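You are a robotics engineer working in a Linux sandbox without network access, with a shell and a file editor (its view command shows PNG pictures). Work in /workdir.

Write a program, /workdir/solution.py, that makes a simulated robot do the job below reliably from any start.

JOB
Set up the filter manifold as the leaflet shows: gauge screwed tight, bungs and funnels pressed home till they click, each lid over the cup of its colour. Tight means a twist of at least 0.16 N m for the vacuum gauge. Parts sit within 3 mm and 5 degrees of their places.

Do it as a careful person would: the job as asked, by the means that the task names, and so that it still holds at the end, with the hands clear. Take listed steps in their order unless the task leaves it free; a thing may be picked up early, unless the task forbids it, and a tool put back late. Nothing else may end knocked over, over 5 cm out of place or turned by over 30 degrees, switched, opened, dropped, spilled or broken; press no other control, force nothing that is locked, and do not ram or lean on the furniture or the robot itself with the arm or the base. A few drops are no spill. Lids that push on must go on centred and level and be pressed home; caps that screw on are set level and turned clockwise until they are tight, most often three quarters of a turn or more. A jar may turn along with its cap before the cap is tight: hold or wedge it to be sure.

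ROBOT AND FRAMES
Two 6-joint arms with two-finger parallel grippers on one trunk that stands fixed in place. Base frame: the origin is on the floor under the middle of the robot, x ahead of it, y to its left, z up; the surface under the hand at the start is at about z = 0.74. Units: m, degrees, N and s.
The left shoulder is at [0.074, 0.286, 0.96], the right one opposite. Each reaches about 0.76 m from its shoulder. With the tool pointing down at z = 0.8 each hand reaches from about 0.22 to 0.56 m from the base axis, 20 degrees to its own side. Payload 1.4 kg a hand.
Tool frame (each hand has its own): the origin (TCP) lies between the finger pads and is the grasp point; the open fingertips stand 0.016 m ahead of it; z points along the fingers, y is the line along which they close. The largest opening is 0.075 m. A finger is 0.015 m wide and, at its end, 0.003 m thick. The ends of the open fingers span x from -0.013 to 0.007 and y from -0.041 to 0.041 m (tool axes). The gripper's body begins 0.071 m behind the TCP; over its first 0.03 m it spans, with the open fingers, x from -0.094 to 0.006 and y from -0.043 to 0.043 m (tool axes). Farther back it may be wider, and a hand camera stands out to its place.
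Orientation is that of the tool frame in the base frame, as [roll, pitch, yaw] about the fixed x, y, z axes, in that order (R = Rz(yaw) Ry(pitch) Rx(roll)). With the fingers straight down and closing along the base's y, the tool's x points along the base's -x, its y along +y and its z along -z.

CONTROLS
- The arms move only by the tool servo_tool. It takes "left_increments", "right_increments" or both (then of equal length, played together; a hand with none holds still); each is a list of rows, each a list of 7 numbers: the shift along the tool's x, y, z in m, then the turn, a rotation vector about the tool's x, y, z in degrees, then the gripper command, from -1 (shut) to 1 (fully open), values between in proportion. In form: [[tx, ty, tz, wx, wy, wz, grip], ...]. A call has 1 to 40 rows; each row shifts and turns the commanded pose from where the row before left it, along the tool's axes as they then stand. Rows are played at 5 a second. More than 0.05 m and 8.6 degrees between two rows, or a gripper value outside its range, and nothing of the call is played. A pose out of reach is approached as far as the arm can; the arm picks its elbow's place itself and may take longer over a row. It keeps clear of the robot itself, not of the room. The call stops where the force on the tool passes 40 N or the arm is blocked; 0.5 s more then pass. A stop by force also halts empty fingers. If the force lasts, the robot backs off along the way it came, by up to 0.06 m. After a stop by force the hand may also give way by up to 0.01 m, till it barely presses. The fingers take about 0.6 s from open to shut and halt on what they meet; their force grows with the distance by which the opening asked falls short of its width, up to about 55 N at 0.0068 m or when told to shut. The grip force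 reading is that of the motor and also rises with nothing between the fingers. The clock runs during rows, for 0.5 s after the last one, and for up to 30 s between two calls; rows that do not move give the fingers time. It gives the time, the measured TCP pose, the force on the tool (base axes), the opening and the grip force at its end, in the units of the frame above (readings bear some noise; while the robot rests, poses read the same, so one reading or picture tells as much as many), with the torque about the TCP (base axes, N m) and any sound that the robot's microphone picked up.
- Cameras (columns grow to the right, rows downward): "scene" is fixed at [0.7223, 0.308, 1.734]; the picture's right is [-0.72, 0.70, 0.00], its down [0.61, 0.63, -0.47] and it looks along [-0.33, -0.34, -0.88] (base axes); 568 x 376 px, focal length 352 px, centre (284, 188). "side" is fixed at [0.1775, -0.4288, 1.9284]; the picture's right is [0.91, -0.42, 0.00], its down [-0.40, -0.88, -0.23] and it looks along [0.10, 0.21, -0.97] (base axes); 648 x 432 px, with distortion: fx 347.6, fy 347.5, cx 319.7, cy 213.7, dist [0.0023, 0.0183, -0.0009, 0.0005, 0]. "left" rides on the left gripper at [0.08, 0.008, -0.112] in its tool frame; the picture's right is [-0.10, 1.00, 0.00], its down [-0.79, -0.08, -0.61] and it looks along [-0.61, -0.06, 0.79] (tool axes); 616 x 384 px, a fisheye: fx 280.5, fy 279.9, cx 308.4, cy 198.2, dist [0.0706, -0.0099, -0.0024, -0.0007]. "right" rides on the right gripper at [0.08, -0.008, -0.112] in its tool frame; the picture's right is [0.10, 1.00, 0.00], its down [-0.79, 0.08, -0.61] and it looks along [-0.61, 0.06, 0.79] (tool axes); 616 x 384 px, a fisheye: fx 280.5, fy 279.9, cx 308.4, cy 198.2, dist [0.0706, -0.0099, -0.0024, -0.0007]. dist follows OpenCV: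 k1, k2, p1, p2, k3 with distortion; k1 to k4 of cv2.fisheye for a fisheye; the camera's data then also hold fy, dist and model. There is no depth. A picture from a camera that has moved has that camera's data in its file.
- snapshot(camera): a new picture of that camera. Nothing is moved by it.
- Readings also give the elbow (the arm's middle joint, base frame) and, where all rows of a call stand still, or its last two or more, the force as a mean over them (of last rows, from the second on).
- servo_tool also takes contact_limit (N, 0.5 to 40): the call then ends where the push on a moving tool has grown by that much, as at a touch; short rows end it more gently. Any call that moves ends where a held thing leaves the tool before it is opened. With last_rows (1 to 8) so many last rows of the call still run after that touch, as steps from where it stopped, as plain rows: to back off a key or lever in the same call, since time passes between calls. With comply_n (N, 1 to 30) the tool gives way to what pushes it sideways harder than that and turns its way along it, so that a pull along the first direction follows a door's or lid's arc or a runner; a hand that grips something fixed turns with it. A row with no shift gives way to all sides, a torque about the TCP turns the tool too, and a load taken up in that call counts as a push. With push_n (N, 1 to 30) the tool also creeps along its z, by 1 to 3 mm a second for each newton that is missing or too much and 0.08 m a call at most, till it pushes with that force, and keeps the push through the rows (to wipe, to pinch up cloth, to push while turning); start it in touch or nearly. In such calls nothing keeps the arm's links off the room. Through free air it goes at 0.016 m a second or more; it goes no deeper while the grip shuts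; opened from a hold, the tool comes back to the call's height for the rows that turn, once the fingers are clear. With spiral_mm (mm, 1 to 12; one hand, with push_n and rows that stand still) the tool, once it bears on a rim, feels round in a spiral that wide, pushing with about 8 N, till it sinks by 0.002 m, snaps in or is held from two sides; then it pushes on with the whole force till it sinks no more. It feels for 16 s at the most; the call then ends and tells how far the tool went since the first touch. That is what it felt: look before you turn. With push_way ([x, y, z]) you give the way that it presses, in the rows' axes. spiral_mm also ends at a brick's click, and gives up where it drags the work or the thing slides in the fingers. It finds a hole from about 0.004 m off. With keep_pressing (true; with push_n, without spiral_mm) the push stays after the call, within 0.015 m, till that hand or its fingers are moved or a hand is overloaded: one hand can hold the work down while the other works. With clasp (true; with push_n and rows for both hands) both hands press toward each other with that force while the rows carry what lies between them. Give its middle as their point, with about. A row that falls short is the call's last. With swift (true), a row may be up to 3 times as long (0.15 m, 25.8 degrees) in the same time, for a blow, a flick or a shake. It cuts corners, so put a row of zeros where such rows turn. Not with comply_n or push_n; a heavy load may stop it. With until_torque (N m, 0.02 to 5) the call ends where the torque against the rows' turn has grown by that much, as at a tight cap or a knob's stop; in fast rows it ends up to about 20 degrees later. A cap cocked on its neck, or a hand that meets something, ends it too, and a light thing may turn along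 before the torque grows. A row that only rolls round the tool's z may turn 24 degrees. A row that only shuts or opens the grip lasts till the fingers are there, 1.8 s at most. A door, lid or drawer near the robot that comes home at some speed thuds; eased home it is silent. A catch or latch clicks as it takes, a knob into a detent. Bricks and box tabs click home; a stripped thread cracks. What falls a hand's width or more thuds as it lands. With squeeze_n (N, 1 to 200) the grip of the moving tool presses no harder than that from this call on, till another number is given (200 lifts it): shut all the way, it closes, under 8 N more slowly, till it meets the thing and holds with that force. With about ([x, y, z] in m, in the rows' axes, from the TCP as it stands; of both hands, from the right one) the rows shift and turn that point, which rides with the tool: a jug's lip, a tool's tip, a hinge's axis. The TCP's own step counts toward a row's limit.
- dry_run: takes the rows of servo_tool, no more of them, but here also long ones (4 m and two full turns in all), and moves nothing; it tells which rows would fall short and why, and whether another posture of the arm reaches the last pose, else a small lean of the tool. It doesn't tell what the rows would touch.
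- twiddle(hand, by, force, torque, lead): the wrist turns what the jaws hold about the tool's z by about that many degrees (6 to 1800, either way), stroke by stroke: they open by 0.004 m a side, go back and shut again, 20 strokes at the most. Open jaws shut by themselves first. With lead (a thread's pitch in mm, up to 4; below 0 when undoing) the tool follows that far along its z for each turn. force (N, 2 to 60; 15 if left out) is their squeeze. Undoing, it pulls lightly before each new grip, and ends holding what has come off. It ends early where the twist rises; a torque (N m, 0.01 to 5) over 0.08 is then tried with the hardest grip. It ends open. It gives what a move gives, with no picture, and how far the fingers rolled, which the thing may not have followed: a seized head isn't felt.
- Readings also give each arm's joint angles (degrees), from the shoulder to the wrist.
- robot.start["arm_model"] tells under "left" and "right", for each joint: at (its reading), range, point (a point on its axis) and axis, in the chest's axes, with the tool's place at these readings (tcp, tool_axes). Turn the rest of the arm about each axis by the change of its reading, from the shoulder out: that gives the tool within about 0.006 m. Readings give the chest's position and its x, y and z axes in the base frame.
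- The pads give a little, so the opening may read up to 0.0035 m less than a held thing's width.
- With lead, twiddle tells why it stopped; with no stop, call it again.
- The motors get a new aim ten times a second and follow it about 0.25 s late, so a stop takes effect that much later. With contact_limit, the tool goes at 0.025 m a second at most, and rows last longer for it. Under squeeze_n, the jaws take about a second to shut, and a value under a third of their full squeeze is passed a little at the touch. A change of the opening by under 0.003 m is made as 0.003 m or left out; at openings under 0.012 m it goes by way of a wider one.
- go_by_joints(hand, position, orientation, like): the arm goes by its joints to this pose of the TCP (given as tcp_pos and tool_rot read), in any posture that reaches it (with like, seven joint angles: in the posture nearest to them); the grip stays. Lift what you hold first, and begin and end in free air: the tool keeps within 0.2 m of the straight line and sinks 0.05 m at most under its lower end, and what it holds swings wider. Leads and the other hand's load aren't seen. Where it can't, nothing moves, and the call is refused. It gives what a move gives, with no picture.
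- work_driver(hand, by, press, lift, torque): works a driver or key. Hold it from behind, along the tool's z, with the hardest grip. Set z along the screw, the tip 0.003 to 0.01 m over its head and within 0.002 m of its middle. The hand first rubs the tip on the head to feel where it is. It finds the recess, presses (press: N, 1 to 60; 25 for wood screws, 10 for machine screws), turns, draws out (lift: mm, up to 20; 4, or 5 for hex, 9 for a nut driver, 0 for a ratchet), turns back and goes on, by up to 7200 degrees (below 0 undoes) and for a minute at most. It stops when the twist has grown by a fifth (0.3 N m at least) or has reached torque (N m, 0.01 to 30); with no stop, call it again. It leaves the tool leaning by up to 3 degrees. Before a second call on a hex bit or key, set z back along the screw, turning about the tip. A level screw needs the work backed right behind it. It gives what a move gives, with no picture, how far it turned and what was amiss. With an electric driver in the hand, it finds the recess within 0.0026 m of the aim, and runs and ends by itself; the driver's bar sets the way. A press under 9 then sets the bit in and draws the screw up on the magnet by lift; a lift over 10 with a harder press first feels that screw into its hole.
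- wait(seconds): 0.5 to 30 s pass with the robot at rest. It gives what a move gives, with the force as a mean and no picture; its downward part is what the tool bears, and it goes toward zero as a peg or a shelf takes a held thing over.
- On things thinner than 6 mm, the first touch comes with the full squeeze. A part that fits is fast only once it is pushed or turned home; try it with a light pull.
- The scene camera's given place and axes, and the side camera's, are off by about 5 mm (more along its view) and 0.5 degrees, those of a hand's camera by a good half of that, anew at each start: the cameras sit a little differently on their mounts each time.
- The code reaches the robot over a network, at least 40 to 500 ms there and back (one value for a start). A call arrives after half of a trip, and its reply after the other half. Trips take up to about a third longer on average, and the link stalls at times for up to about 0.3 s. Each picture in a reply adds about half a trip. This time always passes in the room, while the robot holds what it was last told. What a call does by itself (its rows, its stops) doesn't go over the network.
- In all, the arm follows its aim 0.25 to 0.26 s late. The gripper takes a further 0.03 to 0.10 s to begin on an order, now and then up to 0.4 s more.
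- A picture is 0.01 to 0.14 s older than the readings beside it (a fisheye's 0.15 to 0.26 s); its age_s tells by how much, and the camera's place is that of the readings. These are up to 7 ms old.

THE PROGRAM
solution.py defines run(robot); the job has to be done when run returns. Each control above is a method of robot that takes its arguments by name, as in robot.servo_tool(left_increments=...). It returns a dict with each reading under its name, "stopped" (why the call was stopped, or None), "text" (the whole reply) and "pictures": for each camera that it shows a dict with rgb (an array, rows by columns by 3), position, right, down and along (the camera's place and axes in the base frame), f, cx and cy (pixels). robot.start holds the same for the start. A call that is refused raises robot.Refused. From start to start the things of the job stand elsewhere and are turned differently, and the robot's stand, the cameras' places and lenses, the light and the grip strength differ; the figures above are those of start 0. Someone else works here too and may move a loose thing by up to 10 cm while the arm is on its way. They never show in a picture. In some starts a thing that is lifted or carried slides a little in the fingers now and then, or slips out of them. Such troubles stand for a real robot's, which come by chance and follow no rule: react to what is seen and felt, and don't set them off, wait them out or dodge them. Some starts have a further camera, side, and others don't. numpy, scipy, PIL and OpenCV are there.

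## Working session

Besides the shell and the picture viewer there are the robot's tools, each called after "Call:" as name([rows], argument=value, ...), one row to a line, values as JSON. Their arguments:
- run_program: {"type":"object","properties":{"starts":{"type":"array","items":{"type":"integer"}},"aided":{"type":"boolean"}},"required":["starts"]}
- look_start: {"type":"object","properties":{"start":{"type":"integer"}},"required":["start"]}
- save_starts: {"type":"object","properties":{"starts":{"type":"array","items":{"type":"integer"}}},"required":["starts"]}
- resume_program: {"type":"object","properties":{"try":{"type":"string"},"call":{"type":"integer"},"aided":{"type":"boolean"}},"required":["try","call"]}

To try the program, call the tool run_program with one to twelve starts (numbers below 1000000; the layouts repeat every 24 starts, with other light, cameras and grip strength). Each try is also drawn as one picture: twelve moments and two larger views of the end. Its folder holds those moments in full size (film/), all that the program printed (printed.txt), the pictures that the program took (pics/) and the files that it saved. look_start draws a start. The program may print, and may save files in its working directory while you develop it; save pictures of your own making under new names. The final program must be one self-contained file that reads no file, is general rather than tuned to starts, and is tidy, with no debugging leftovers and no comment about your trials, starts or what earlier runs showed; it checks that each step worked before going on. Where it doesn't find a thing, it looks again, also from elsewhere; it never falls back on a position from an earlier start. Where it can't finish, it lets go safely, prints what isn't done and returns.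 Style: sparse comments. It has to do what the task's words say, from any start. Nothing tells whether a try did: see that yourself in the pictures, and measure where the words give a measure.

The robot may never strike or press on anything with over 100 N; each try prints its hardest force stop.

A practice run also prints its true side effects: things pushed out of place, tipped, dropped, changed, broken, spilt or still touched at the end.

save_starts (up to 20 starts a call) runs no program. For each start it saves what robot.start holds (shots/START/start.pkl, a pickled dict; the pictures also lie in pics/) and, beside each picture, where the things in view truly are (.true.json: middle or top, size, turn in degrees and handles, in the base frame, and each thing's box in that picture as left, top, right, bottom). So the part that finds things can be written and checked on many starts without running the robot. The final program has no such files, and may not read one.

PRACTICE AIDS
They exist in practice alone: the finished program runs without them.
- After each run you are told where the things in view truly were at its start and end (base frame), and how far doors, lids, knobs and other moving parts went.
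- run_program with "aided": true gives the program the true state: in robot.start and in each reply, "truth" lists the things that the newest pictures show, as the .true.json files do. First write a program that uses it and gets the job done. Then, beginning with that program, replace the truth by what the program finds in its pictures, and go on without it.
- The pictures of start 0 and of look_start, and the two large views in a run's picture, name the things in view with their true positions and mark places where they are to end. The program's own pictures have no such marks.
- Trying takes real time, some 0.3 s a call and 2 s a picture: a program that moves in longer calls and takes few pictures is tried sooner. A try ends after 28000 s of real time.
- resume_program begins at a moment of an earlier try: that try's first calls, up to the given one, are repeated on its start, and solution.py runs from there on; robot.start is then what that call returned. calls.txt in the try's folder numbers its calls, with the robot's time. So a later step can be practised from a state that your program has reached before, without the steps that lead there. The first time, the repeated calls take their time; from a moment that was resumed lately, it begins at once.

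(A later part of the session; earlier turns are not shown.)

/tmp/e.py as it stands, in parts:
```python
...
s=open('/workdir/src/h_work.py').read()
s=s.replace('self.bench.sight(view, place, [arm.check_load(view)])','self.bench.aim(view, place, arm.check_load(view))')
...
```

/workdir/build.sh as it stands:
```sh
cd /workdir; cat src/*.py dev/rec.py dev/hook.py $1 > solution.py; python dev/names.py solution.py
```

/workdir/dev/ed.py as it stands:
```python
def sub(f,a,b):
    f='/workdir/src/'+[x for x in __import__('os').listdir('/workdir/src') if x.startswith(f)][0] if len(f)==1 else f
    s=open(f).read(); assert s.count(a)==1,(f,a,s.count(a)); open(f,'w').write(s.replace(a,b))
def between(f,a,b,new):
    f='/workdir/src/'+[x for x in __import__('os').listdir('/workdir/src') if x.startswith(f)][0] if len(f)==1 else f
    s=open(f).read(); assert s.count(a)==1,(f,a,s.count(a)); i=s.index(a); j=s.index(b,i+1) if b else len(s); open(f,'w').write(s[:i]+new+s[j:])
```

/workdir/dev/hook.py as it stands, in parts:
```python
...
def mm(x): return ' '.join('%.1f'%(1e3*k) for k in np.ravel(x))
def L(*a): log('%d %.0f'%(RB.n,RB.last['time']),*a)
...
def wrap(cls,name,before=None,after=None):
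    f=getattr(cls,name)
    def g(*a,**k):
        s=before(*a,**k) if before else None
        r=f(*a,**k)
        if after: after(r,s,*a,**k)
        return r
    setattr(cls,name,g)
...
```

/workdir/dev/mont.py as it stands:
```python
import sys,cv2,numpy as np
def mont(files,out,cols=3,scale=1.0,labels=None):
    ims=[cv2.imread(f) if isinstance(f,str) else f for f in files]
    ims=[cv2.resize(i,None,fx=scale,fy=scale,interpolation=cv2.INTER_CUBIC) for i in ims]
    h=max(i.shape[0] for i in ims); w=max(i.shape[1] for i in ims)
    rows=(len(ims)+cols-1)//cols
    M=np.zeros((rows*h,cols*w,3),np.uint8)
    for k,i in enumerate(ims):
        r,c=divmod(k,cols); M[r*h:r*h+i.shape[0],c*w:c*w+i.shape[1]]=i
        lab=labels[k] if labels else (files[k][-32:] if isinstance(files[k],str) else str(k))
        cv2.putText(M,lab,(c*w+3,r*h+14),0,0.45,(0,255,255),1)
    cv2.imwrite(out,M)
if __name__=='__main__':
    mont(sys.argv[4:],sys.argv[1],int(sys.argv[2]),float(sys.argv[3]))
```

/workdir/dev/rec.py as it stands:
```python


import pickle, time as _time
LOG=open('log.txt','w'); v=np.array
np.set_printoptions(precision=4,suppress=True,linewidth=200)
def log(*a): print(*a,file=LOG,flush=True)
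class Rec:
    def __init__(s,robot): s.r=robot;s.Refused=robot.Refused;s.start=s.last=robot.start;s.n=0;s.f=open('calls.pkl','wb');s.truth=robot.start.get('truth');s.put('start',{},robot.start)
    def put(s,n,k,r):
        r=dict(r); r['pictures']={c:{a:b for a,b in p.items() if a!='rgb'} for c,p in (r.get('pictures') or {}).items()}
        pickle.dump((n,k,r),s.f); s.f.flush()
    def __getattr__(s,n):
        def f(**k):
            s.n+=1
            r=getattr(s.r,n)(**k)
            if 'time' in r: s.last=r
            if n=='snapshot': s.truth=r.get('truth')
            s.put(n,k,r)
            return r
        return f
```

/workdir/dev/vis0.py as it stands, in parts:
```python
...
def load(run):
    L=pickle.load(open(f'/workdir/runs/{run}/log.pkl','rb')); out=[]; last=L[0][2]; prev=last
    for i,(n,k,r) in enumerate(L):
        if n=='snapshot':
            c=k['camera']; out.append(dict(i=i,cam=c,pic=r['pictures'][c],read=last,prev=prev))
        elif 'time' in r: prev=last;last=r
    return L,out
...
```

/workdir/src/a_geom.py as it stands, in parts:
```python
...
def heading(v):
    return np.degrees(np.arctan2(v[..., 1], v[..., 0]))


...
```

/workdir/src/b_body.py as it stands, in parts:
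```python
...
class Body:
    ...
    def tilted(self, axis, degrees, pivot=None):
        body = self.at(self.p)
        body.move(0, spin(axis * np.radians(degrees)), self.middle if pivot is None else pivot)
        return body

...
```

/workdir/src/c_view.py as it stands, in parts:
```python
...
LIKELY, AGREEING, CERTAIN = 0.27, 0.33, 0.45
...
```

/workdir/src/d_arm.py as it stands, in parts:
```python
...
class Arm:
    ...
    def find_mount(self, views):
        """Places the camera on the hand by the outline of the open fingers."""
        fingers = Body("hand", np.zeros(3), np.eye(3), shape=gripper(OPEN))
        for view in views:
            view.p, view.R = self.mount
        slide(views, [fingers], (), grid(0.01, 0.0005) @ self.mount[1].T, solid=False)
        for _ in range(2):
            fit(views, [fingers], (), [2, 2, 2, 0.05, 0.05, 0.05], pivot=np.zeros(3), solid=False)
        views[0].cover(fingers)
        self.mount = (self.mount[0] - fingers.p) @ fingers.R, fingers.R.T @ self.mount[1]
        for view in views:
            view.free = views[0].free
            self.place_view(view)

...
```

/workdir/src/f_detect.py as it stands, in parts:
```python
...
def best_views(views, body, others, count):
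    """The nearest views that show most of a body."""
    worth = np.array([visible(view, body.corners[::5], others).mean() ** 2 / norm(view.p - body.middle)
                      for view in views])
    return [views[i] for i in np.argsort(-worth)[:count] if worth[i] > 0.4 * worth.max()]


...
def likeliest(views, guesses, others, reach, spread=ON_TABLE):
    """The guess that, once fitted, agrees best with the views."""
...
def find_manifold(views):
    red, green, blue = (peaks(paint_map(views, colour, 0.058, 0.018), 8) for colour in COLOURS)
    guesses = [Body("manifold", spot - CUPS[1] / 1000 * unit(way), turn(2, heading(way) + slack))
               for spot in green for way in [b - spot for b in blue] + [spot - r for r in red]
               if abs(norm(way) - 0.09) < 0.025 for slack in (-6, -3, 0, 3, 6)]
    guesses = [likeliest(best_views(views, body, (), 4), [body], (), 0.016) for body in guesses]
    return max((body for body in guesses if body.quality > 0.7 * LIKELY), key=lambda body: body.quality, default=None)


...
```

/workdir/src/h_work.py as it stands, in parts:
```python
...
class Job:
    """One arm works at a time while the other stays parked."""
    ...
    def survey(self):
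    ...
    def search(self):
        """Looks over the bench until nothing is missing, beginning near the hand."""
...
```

View /workdir/view/b.png

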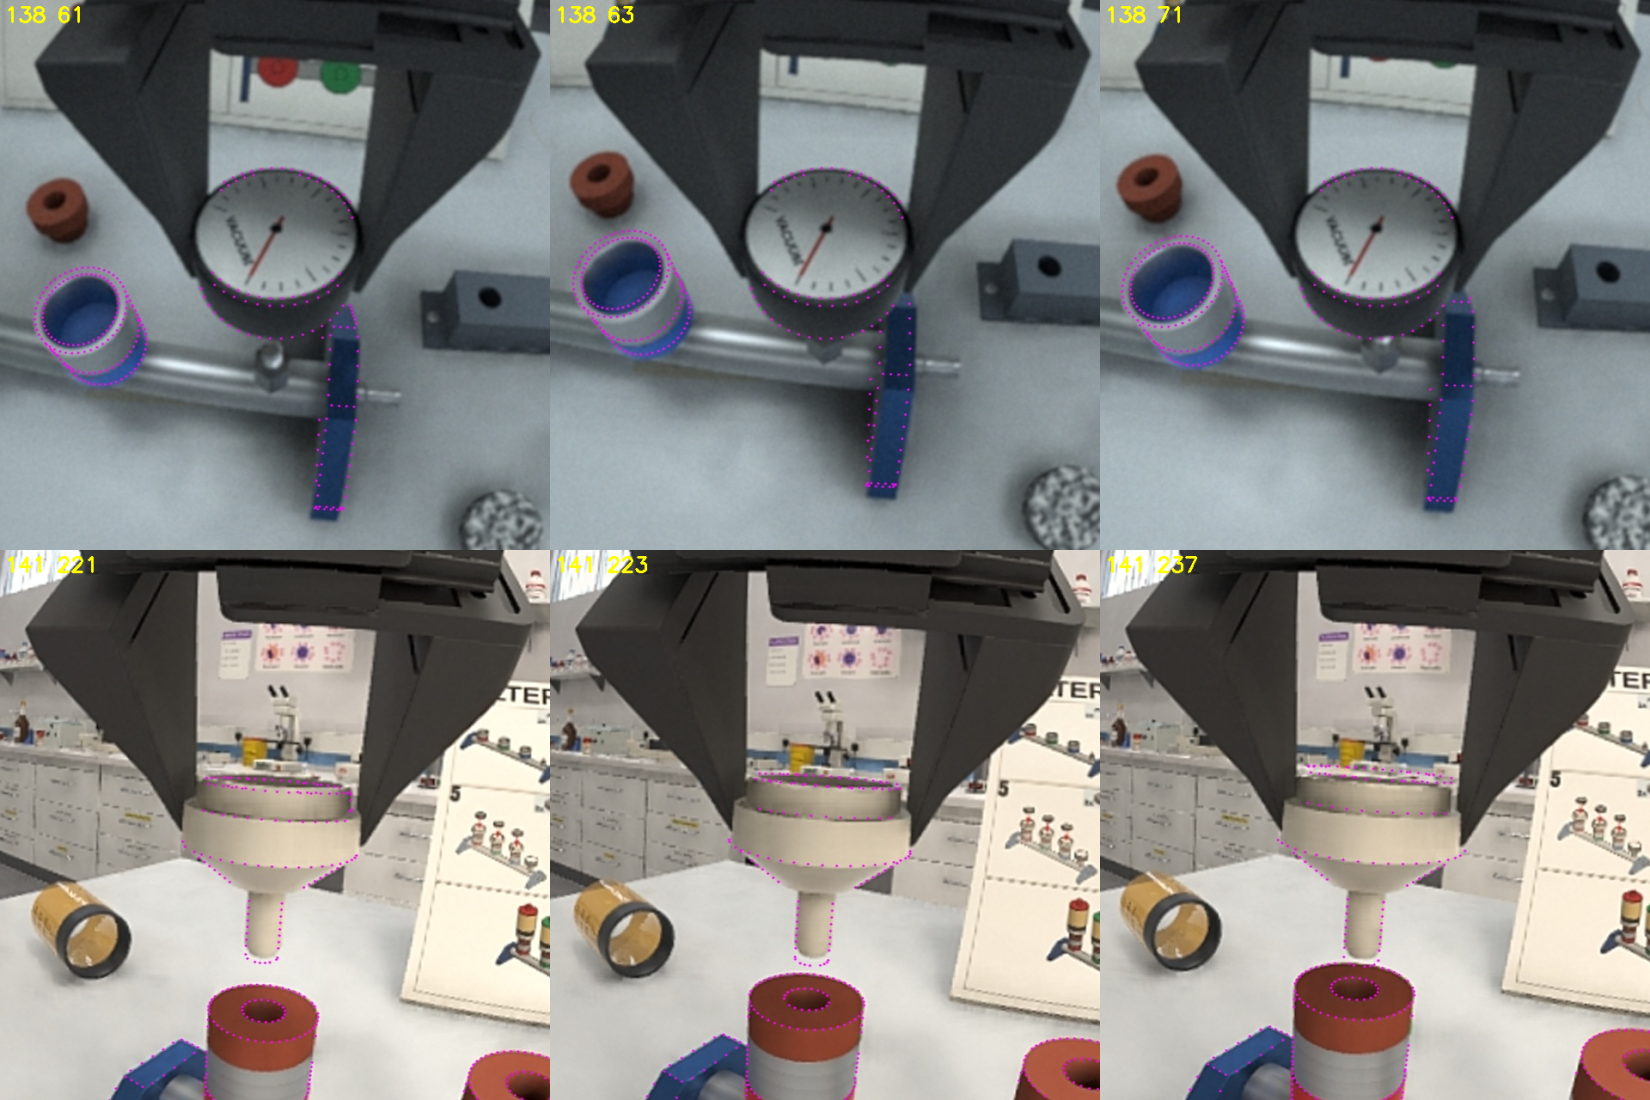

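```bash
cd /workdir/dev && export OMP_NUM_THREADS=1 OPENBLAS_NUM_THREADS=1 && python - <<'E'
from lib import *
import re
for d in sorted(glob.glob('../runs/03[1346]_*')):
    f=open(d+'/looks.pkl','rb'); Ls=[]
    while True:
        try: Ls.append(pickle.load(f))
        except EOFError: break
    a,b=Ls[0]['manifold'],Ls[len(Ls)//3]['manifold']
    log=open(d+'/log.txt').read()
    q=re.search(r'SURVEY.* q (\S+)',log).group(1); s=re.findall(r'sight.* q (\S+)',log)
    print(d[8:],q,'dyaw %.1f'%(heading(b[2][:,0])-heading(a[2][:,0])),((b[1]-a[1])*1e3).round()[:2],'first',s[:2],'min',min(s),end=' | ' if int(d.split('start')[1])%2==0 else '\n')
E
cat ../src/c_view.py
```

```text
031_start100 0.55 dyaw 0.0 [-1.  0.] first ['0.85', '0.86'] min 0.59 | 031_start101 0.59 dyaw 0.1 [-0.  1.] first ['0.80', '0.81'] min 0.65
031_start102 0.54 dyaw 0.2 [-2.  0.] first ['0.81', '0.80'] min 0.40 | 031_start103 0.67 dyaw -0.2 [-1. -1.] first ['0.87', '0.88'] min 0.81
031_start104 0.65 dyaw -0.1 [-1.  1.] first ['0.86', '0.86'] min 0.72 | 031_start105 0.59 dyaw -0.0 [0. 1.] first ['0.84', '0.83'] min 0.55
031_start106 0.58 dyaw -0.1 [-0.  1.] first ['0.87', '0.86'] min 0.40 | 031_start107 0.62 dyaw 0.1 [-1.  1.] first ['0.88', '0.88'] min 0.50
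031_start96 0.58 dyaw -0.1 [ 0. -1.] first ['0.87', '0.87'] min 0.63 | 031_start97 0.66 dyaw 0.1 [ 1. -1.] first ['0.86', '0.86'] min 0.57
031_start98 0.62 dyaw -0.1 [0. 0.] first ['0.87', '0.83'] min 0.54 | 031_start99 0.60 dyaw 0.2 [-1.  2.] first ['0.84', '0.82'] min 0.57
033_start108 0.60 dyaw -0.3 [-0. -3.] first ['0.78', '0.79'] min 0.48 | 033_start109 0.61 dyaw 0.1 [-0.  2.] first ['0.87', '0.89'] min 0.62
033_start110 0.58 dyaw -0.3 [-0. -1.] first ['0.97', '0.92'] min 0.53 | 033_start111 0.61 dyaw 0.1 [-0.  1.] first ['0.91', '0.87'] min 0.51
033_start112 0.64 dyaw 0.1 [-2.  2.] first ['0.90', '0.89'] min 0.57 | 033_start113 0.63 dyaw -0.2 [-1.  1.] first ['0.82', '0.78'] min 0.55
033_start114 0.61 dyaw 0.1 [-0.  1.] first ['0.86', '0.85'] min 0.64 | 033_start115 0.62 dyaw -0.3 [ 0. -1.] first ['0.94', '0.89'] min 0.54
033_start116 0.54 dyaw 0.2 [-1. -0.] first ['0.86', '0.88'] min 0.51 | 033_start117 0.60 dyaw -0.1 [-1.  0.] first ['0.89', '0.88'] min 0.45
033_start118 0.59 dyaw -0.2 [-0.  0.] first ['0.81', '0.82'] min 0.51 | 033_start119 0.60 dyaw -0.0 [1. 1.] first ['0.89', '0.85'] min 0.51
034_start120 0.58 dyaw -0.4 [-0.  0.] first ['0.83', '0.84'] min 0.55 | 034_start121 0.49 dyaw -0.3 [1. 2.] first ['0.87', '0.84'] min 0.33
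034_start122 0.58 dyaw -0.1 [-1.  1.] first ['0.90', '0.88'] min 0.58 | 034_start123 0.65 dyaw -0.4 [-1. -1.] first ['0.85', '0.82'] min 0.54
034_start124 0.54 dyaw -0.0 [-1. -0.] first ['0.80', '0.84'] min 0.56 | 034_start125 0.61 dyaw 0.0 [-0.  0.] first ['0.79', '0.81'] min 0.61
034_start126 0.56 dyaw 0.3 [-2.  0.] first ['0.90', '0.90'] min 0.49 | 034_start127 0.61 dyaw -0.3 [ 0. -1.] first ['0.81', '0.83'] min 0.61
034_start128 0.59 dyaw -0.2 [-1. -0.] first ['0.82', '0.80'] min 0.53 | 034_start129 0.59 dyaw 0.1 [-1.  1.] first ['0.86', '0.84'] min 0.54
034_start130 0.63 dyaw 0.0 [-1.  1.] first ['0.84', '0.84'] min 0.78 | 034_start131 0.62 dyaw -0.1 [-1.  1.] first ['0.88', '0.87'] min 0.49
036_start132 0.57 dyaw -0.0 [-0.  0.] first ['0.77', '0.78'] min 0.57 | 036_start133 0.55 dyaw -0.1 [-0.  1.] first ['0.82', '0.82'] min 0.43
036_start134 0.56 dyaw -0.4 [0. 1.] first ['0.88', '0.89'] min 0.56 | 036_start135 0.61 dyaw -0.1 [-1. -1.] first ['0.82', '0.82'] min 0.57
036_start136 0.61 dyaw 0.1 [-0.  2.] first ['0.85', '0.84'] min 0.53 | 036_start137 0.64 dyaw 0.1 [-0.  1.] first ['0.88', '0.89'] min 0.52
036_start138 0.42 dyaw -2.5 [-2.  1.] first ['0.46', '0.38'] min 0.38 | 036_start139 0.59 dyaw -0.0 [0. 1.] first ['0.92', '0.94'] min 0.61
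036_start140 0.56 dyaw 0.2 [-1.  1.] first ['0.85', '0.85'] min 0.46 | 036_start141 0.57 dyaw 0.3 [-2.  1.] first ['0.85', '0.85'] min 0.61
036_start142 0.62 dyaw 0.1 [-0.  1.] first ['0.84', '0.84'] min 0.67 | 036_start143 0.54 dyaw -0.2 [1. 1.] first ['0.90', '0.86'] min 0.54


# ---------------------------------------------------------------- pictures and outline fitting

LENS_RIM = 62
PAINTS = ("red", "green", "blue", "brown", "amber", "cream", "black", "white", "speckled", "slate", "dial")
ON_TABLE = [10, 10, 0, 0, 0, 10]
DEPTHS = (0, -0.007, 0.007)
LIKELY, AGREEING, CERTAIN = 0.27, 0.33, 0.45


class View:
    """A picture with its camera's pose and lens."""

    def __init__(self, picture):
        self.rgb = np.asarray(picture["rgb"], np.uint8)
        self.p = np.array(picture["position"], float)
        u, _, v = np.linalg.svd(np.array([picture[k] for k in ("right", "down", "along")]).T)
        self.R = u @ v
        self.focal = np.array([picture["f"], picture.get("fy", picture["f"])])
        self.centre = np.array([picture["cx"], picture["cy"]])
        self.dist = np.array(picture.get("dist", np.zeros(5)), float)
        self.fisheye = picture.get("model") == "fisheye"
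        self.free = np.ones(self.rgb.shape[:2], np.uint8)
        self.noise = 0.5 + float(np.percentile(norm(slopes(self.rgb[:150, 100:-100])[0]), 30))
        self.paints = None

    def radius(self, theta):
        k = self.dist
        if self.fisheye:
            t = np.minimum(theta, 1.5) ** 2
            return theta * (1 + t * (k[0] + t * (k[1] + t * (k[2] + t * k[3]))))
        r = np.tan(np.minimum(theta, 1.3))
        t = np.minimum(r, 1.3) ** 2
        return r * (1 + t * (k[0] + t * (k[1] + t * k[4])))

    def project(self, points):
        v = (points - self.p) @ self.R
        r = np.hypot(v[..., 0], v[..., 1]) + 1e-12
        return v[..., :2] * (self.radius(np.arctan2(r, v[..., 2])) / r)[..., None] * self.focal + self.centre

    def rays(self, pixels):
        xy = (pixels - self.centre) / self.focal
        table = np.linspace(0, 1.5, 600)
        theta = np.interp(norm(xy), self.radius(table), table)[..., None]
        return np.concatenate([unit(xy) * np.sin(theta), np.cos(theta)], -1) @ self.R.T

    def shows(self, points):
        return sample(self.free, self.project(points), cv2.INTER_NEAREST) > 0

    def cover(self, body):
        """Marks what the body hides as not shown."""
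        height, width = self.free.shape
        pixels = np.stack(np.meshgrid(np.arange(2, width, 4), np.arange(2, height, 4)), -1) - 0.5
        rays = self.rays(pixels)
        hidden = body.hides(self.p + rays.reshape(-1, 3), self.p, 0.0012).reshape(pixels.shape[:2])
        hidden |= angle(rays, self.R[:, 2]) > LENS_RIM
        self.free = (cv2.resize(hidden.astype(np.float32), (width, height)) < 0.3).astype(np.uint8)

    def painted(self, paint, points):
        if self.paints is None:
            self.paints = classify(self.rgb, self.arm.white)
        return sample(self.paints, self.project(points), cv2.INTER_NEAREST) >> PAINTS.index(paint) & 1

    def edge_strength(self, pixels, normals, grain, how):
        """Gradients across and along the edges, in units of the noise; bright grain is filled in first."""
        size = np.array(self.free.shape[::-1])
        low = np.clip(pixels.min((0, 1)) - 6 - grain, 0, size - 8).astype(int)
        high = np.clip(pixels.max((0, 1)) + 7 + grain, low + 8, size).astype(int)
        patch = self.rgb[low[1]:high[1], low[0]:high[0]]
        if grain:
            kernel = cv2.getStructuringElement(cv2.MORPH_ELLIPSE, (grain, grain))
            patch = cv2.morphologyEx(patch, cv2.MORPH_OPEN, kernel)
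        gx, gy = (sample(g, pixels - low, how) for g in slopes(patch))
        nx, ny = (normals / self.noise).astype(np.float32).T[:, :, None, None]
        return [np.sqrt(np.einsum("ijk,ijk->ij", g, g)) for g in (gx * nx + gy * ny, gy * nx - gx * ny)]


def slopes(rgb):
    """Gradients of brightness and of two colour differences."""
    mix = np.float32([[0.33, 0.34, 0.33], [0.8, -0.8, 0], [-0.5, -0.5, 1.0]])
    image = cv2.GaussianBlur(cv2.transform(rgb.astype(np.float32), mix), (0, 0), 0.7)
    return cv2.Scharr(image, -1, 1, 0, scale=1 / 32), cv2.Scharr(image, -1, 0, 1, scale=1 / 32)


def classify(rgb, table):
    """One bit for each of the paints, with the table's colour taken as white."""
    image = (rgb / table).astype(np.float32)
    hue, tint, light = cv2.split(cv2.cvtColor(cv2.GaussianBlur(image, (0, 0), 1), cv2.COLOR_RGB2HSV))

    def hued(low, high, least, most=1.0):
        return ((hue - low) % 360 < high - low) & (tint > least) & (tint <= most) & (light > 0.15)

    corners = cv2.cornerMinEigenVal(image.mean(2), 5) > 0.035 ** 2
    black, white = (light < 0.42) & (tint < 0.4), (light > 0.6) & (tint < 0.1)
    patches = cv2.connectedComponents(np.uint8(light > 0.75 * cv2.dilate(light, np.ones((7, 7)))), connectivity=4)[1]
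    enclosed = (np.bincount(patches.ravel()) < 8000)[patches]
    masks = [hued(-18, 6.5, 0.3), hued(115, 165, 0.22), hued(203, 235, 0.36), hued(6.5, 21, 0.3), hued(22, 46, 0.3),
             hued(22, 65, 0.055, 0.22) & (light > 0.5), black, white, corners & (tint < 0.12) & (light > 0.25),
             hued(190, 240, 0.07, 0.36) & (light < 0.9), black | white & enclosed]
    return sum(mask.astype(np.uint16) << bit for bit, mask in enumerate(masks))


def sample(image, pixels, how=cv2.INTER_LINEAR):
    shape = pixels.shape[:-1] + image.shape[2:]
    if pixels.size == 0:
        return np.zeros(shape, image.dtype)
    table = pixels.astype(np.float32).reshape(len(pixels) if pixels.ndim > 2 else 1, -1, 2)
    return cv2.remap(image, table, None, how).reshape(shape)


class Outline:
    """The edge points of some bodies that a view shows; they move as one rigid thing."""

    def __init__(self, view, bodies, others=(), solid=True):
        self.view = view
        points, tangents = (np.concatenate(a) for a in zip(*(b.edges(view.p) for b in bodies)))
        seen = np.ones(len(points), bool)
        if solid:
            for body in bodies:
                seen[seen] = ~body.hides(points[seen], view.p, -0.0004)
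            # Rings that are seen edge-on would count many times over.
            cells = view.project(points[seen]) * norm(view.p - bodies[0].middle) // 0.5 @ [1, 1e4]
            seen[seen] = np.isin(np.arange(len(cells)), np.unique(cells, return_index=True)[1])
        self.possible = max(seen.sum(), 1)
        seen[seen] = view.shows(points[seen])
        for body in others:
            seen[seen] = ~body.hides(points[seen], view.p, 0.0012)
        self.grain = 2 * round(0.85 / norm(view.p - bodies[0].p)) + 1 if bodies[0].kind == "disc" else 0
        self.points, self.tangents = points[seen], tangents[seen]
        self.pixels = view.project(self.points)
        along = unit(view.project(self.points + 1e-4 * self.tangents) - self.pixels)
        self.normals = along[:, ::-1] * [1, -1]

    def scores(self, shifts):
        """How well the outline lies on edges after each shift in space."""
        pick = slice(None, None, len(self.points) // 130 + 1)
        pixels = self.view.project(self.points[pick, None] + shifts)
        across, along = self.view.edge_strength(pixels, self.normals[pick], self.grain, cv2.INTER_LINEAR)
        strength = np.maximum(across - along, 0)
        return np.mean(strength / (strength + 5), 0)

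    def match(self, reach):
        """Offsets along the normals to the likeliest edges, with a weight for each."""
        steps = np.arange(-reach - 0.5, reach + 0.6, 0.5)
        pixels = self.pixels[:, None] + steps[:, None] * self.normals[:, None]
        across, along = self.view.edge_strength(pixels, self.normals, self.grain, cv2.INTER_CUBIC)
        before, here, after = across[:, :-2], across[:, 1:-1], across[:, 2:]
        strength = np.maximum(here - along[:, 1:-1] - 0.7, 0) * ((here > before) & (here >= after))
        strength = strength / (strength + 3)
        best = np.argmax(strength * np.exp(-(steps[1:-1] / reach) ** 2), 1)
        a, b, c, weight = (v[np.arange(len(best)), best] for v in (before, here, after, strength))
        return steps[best + 1] + np.clip(0.25 * (c - a) / (2 * b - a - c + 1e-6), -0.25, 0.25), weight

    def jacobian(self, pivot):
        """Change of the offsets with a shift and with a turn about the pivot."""
        moved = self.view.project(self.points[:, None] + 1e-5 * np.eye(3)) - self.pixels[:, None]
        shift = np.einsum("nij,nj->ni", moved, self.normals) / 1e-5
        return np.concatenate([shift, np.cross(self.points - pivot, shift)], 1)

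    def equations(self, reach):
        offsets, weights = self.match(reach)
        return offsets, weights / (1 + (2.5 * offsets / reach) ** 2)


def grid(reach, step):
    steps = np.arange(-round(reach / step), round(reach / step) + 1) * step
    return np.stack(np.meshgrid(steps, steps, [0.0]), -1).reshape(-1, 3)


def outlines(views, bodies, others=(), solid=True):
    found = [Outline(view, bodies, others, solid) for view in views]
    return [outline for outline in found if len(outline.points) > 12]


def agreement(views, bodies, others, shifts, solid=True):
    """How well the bodies lie on edges after each of the shifts."""
    found = outlines(views, bodies, others, solid)
    shares = np.array([len(o.points) / o.possible for o in found])
    return shares @ np.reshape([o.scores(shifts) for o in found], (-1, len(shifts))) / (shares.sum() + 0.15)


def slide(views, bodies, others, shifts, solid=True):
    """Gives the bodies the best of the shifts and returns its score."""
    scores = agreement(views, bodies, others, shifts, solid)
    for body in bodies:
        body.move(shifts[np.argmax(scores - 1e-6 * norm(shifts))])
    return scores.max()


def fit(views, bodies, others, spread, frame=np.eye(3), pivot=None, solid=True, shifts=None):
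    """Moves the bodies as one onto their edges and returns the share of edge points that agree.

    The spread tells how far they may be off: mm along the frame's axes, then degrees about them.
    """
    basis = np.kron(np.eye(2), frame) * np.multiply(spread, np.repeat([0.001, np.radians(1)], 3))
    pivot, start, quality = bodies[0].middle if pivot is None else pivot, bodies[0].p, 0.0
    if shifts is not None:
        slide(views, bodies, others, shifts, solid)
    pivot, total = pivot + bodies[0].p - start, np.linalg.pinv(basis)[:, :3] @ (bodies[0].p - start)
    for reach in (3, 3, 2, 1.5, 1.5):
        found = outlines(views, bodies, others, solid)
        if not found:
            return 0.0
        offsets, weights = (np.concatenate(a) for a in zip(*(o.equations(reach) for o in found)))
        J = np.concatenate([o.jacobian(pivot) for o in found]) @ basis
        step = np.linalg.solve((J.T * weights) @ J + np.eye(6), (J.T * weights) @ offsets - total)
        total += step
        shift, rotation = (basis @ step).reshape(2, 3)
        for body in bodies:
            body.move(shift, spin(rotation), pivot)
        pivot = pivot + shift
        quality = np.mean((np.abs(offsets) < 0.9) & (weights > 0.12))
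    return quality


def across(view, point, reach, depths):
    """Shifts that carry a point across the picture with little change of its height, at each depth."""
    ray = unit(point - view.p)
    plane = grid(reach, max(0.001, reach / 13)) @ align(Z, -ray * [1, 1, 4]).T
    return np.reshape(plane + np.outer(depths, ray)[:, None], (-1, 3))


def locate(view, guesses, others, reach, spread, frame=np.eye(3)):
    """The best fit that begins at one of the guesses, or a little nearer or farther; the first is favoured."""
    fits = []
    for guess in guesses:
        for depth in DEPTHS:
            body = guess.at(guess.p)
            body.quality = fit([view], [body], others, spread, frame, shifts=across(view, body.middle, reach, [depth]))
            fits.append(body)
    return max(fits, key=lambda body: body.quality + 0.04 * (body is fits[0]))
```

```bash
cd /workdir/dev && grep -n "def tilted" -A6 ../src/b_body.py && python - <<'E'
from ed import *
sub('f',"""    guesses = [likeliest(best_views(views, body, (), 4), [body], (), 0.016) for body in guesses]
    return max((body for body in guesses if body.quality > 0.7 * LIKELY), key=lambda body: body.quality, default=None)
""","""    for _ in range(2):
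        fits = [likeliest(best_views(views, body, (), 4), [body], (), 0.016) for body in guesses]
        best = max((body for body in fits if body.quality > 0.7 * LIKELY), key=lambda body: body.quality, default=None)
        guesses = [best.tilted(Z, slack) for slack in range(-4, 5) if best]
    return best
""")
E
cat > r1.py <<'F'

wrap(Job,'survey',None,lambda r,s,j:L('MANIFOLD',mm(r.manifold.middle),heading(r.manifold.R[:,0]),'cpu',_time.process_time()))
Job.work=lambda j:setattr(j,'bench',j.survey())
F
sh ../build.sh dev/r1.py
```

```text
132:    def tilted(self, axis, degrees, pivot=None):
133-        body = self.at(self.p)
134-        body.move(0, spin(axis * np.radians(degrees)), self.middle if pivot is None else pivot)
135-        return body
136-
137-    @property
138-    def axis(self):
undefined: []
attrs? ['suppress']
unused: []
long: []
```

Call:
run_program(starts=[138,121], aided=true)

```text
start 138: the program ran to its end; ended at 89 s after 48 calls; force stops 0; side effects: none; picture: runs/040_start138/film.png
truly, at the start (base frame, m): vacuum manifold middle [0.496, -0.193, 0.78], turned -91.0 degrees; filter support middle [0.732, -0.614, 0.768], turned -27.0 degrees; porous disc middle [0.435, -0.432, 0.745], turned 152.0 degrees; red funnel lid middle [0.425, 0.163, 0.754], turned -110.0 degrees; filter support middle [0.64, -0.702, 0.768], turned -136.0 degrees; porous disc middle [0.319, -0.253, 0.745], turned 16.0 degrees; green funnel lid middle [0.353, -0.111, 0.754], turned -143.0 degrees; filter support middle [0.455, -0.52, 0.768], turned 91.0 degrees; porous disc middle [0.645, -0.595, 0.745], turned -130.0 degrees; blue funnel lid middle [0.632, 0.144, 0.754], turned -68.0 degrees; rubber bung middle [0.59,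 -0.171, 0.754], turned -172.0 degrees; filter funnel middle [0.355, 0.023, 0.768], turned 153.0 degrees; rubber bung middle [0.277, -0.191, 0.754], turned -7.0 degrees; filter funnel middle [0.451, 0.038, 0.768], turned -75.0 degrees; rubber bung middle [0.54, 0.155, 0.754], turned -146.0 degrees; filter funnel middle [0.693, 0.25, 0.768], turned -46.0 degrees
truly, at the end (base frame, m): vacuum manifold middle [0.496, -0.193, 0.78], turned -91.0 degrees; filter support middle [0.732, -0.614, 0.768], turned -27.0 degrees; porous disc middle [0.435, -0.432, 0.745], turned 152.0 degrees; red funnel lid middle [0.425, 0.163, 0.754], turned -110.0 degrees; filter support middle [0.64, -0.702, 0.768], turned -136.0 degrees; porous disc middle [0.319, -0.253, 0.745], turned 16.0 degrees; green funnel lid middle [0.353, -0.111, 0.754], turned -143.0 degrees; filter support middle [0.455, -0.52, 0.768], turned 91.0 degrees; porous disc middle [0.645, -0.595, 0.745], turned -130.0 degrees; blue funnel lid middle [0.632, 0.144, 0.754], turned -68.0 degrees; rubber bung middle [0.59, -0.171, 0.754], turned -172.0 degrees; filter funnel middle [0.355, 0.023, 0.768], turned 153.0 degrees; rubber bung middle [0.277, -0.191, 0.754], turned -7.0 degrees; filter funnel middle [0.451, 0.038, 0.768], turned -75.0 degrees; rubber bung middle [0.54, 0.155, 0.754], turned -146.0 degrees; filter funnel middle [0.693, 0.25, 0.768], turned -46.0 degrees

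start 121: the program ran to its end; ended at 81 s after 48 calls; force stops 0; side effects: none; picture: runs/040_start121/film.png
truly, at the start (base frame, m): vacuum manifold middle [0.49, -0.191, 0.78], turned -90.0 degrees; filter support middle [0.324, -0.236, 0.768], turned -166.0 degrees; porous disc middle [0.374, -0.373, 0.745], turned 171.0 degrees; red funnel lid middle [0.276, -0.14, 0.754], turned -156.0 degrees; filter support middle [0.458, -0.655, 0.768], turned -56.0 degrees; porous disc middle [0.661, -0.641, 0.745], turned 174.0 degrees; green funnel lid middle [0.603, -0.061, 0.754], turned 147.0 degrees; filter support middle [0.315, -0.537, 0.768], turned -75.0 degrees; porous disc middle [0.608, -0.296, 0.745], turned 96.0 degrees; blue funnel lid middle [0.66, 0.237, 0.754], turned -94.0 degrees; rubber bung middle [0.278, -0.022, 0.754], turned -76.0 degrees; filter funnel middle [0.62, 0.082, 0.768], turned 26.0 degrees; rubber bung middle [0.438, 0.173, 0.754], turned -119.0 degrees; filter funnel middle [0.367, -0.126, 0.768], turned -94.0 degrees; rubber bung middle [0.34, 0.07, 0.754], turned -100.0 degrees; filter funnel middle [0.434, 0.086, 0.768], turned -113.0 degrees
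truly, at the end (base frame, m): vacuum manifold middle [0.49, -0.191, 0.78], turned -90.0 degrees; filter support middle [0.324, -0.236, 0.768], turned -166.0 degrees; porous disc middle [0.374, -0.373, 0.745], turned 171.0 degrees; red funnel lid middle [0.276, -0.14, 0.754], turned -156.0 degrees; filter support middle [0.458, -0.655, 0.768], turned -56.0 degrees; porous disc middle [0.661, -0.641, 0.745], turned 174.0 degrees; green funnel lid middle [0.603, -0.061, 0.754], turned 147.0 degrees; filter support middle [0.315, -0.537, 0.768], turned -75.0 degrees; porous disc middle [0.608, -0.296, 0.745], turned 96.0 degrees; blue funnel lid middle [0.66, 0.237, 0.754], turned -94.0 degrees; rubber bung middle [0.278, -0.022, 0.754], turned -76.0 degrees; filter funnel middle [0.62, 0.082, 0.768], turned 26.0 degrees; rubber bung middle [0.438, 0.173, 0.754], turned -119.0 degrees; filter funnel middle [0.367, -0.126, 0.768], turned -94.0 degrees; rubber bung middle [0.34, 0.07, 0.754], turned -100.0 degrees; filter funnel middle [0.434, 0.086, 0.768], turned -113.0 degrees
```

```bash
cd /workdir && cat runs/040*/log.txt | cut -c1-160
```

```text
47 56 SURVEY {} q 0.50 ['leaflet', 'post', 'post', 'post', 'rack']
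47 56 MANIFOLD 495.2 -201.0 780.5 -90.78563347972953 cpu 24.765876412
48 81 DONE cpu 25 [('gauge', 0), ('bung', 0), ('bung', 1), ('bung', 2), ('support', 0), ('support', 1), ('support', 2), ('disc', 0), ('disc', 1), ('disc', 2), (
47 58 SURVEY {} q 0.65 ['leaflet', 'rack']
47 58 MANIFOLD 492.9 -195.6 780.5 -91.03207563025644 cpu 30.620827373
48 89 DONE cpu 31 [('gauge', 0), ('bung', 0), ('bung', 1), ('bung', 2), ('support', 0), ('support', 1), ('support', 2), ('disc', 0), ('disc', 1), ('disc', 2), (
```

```bash
cd /workdir && sh build.sh
```

```text
undefined: []
attrs? ['suppress']
unused: []
long: []
```

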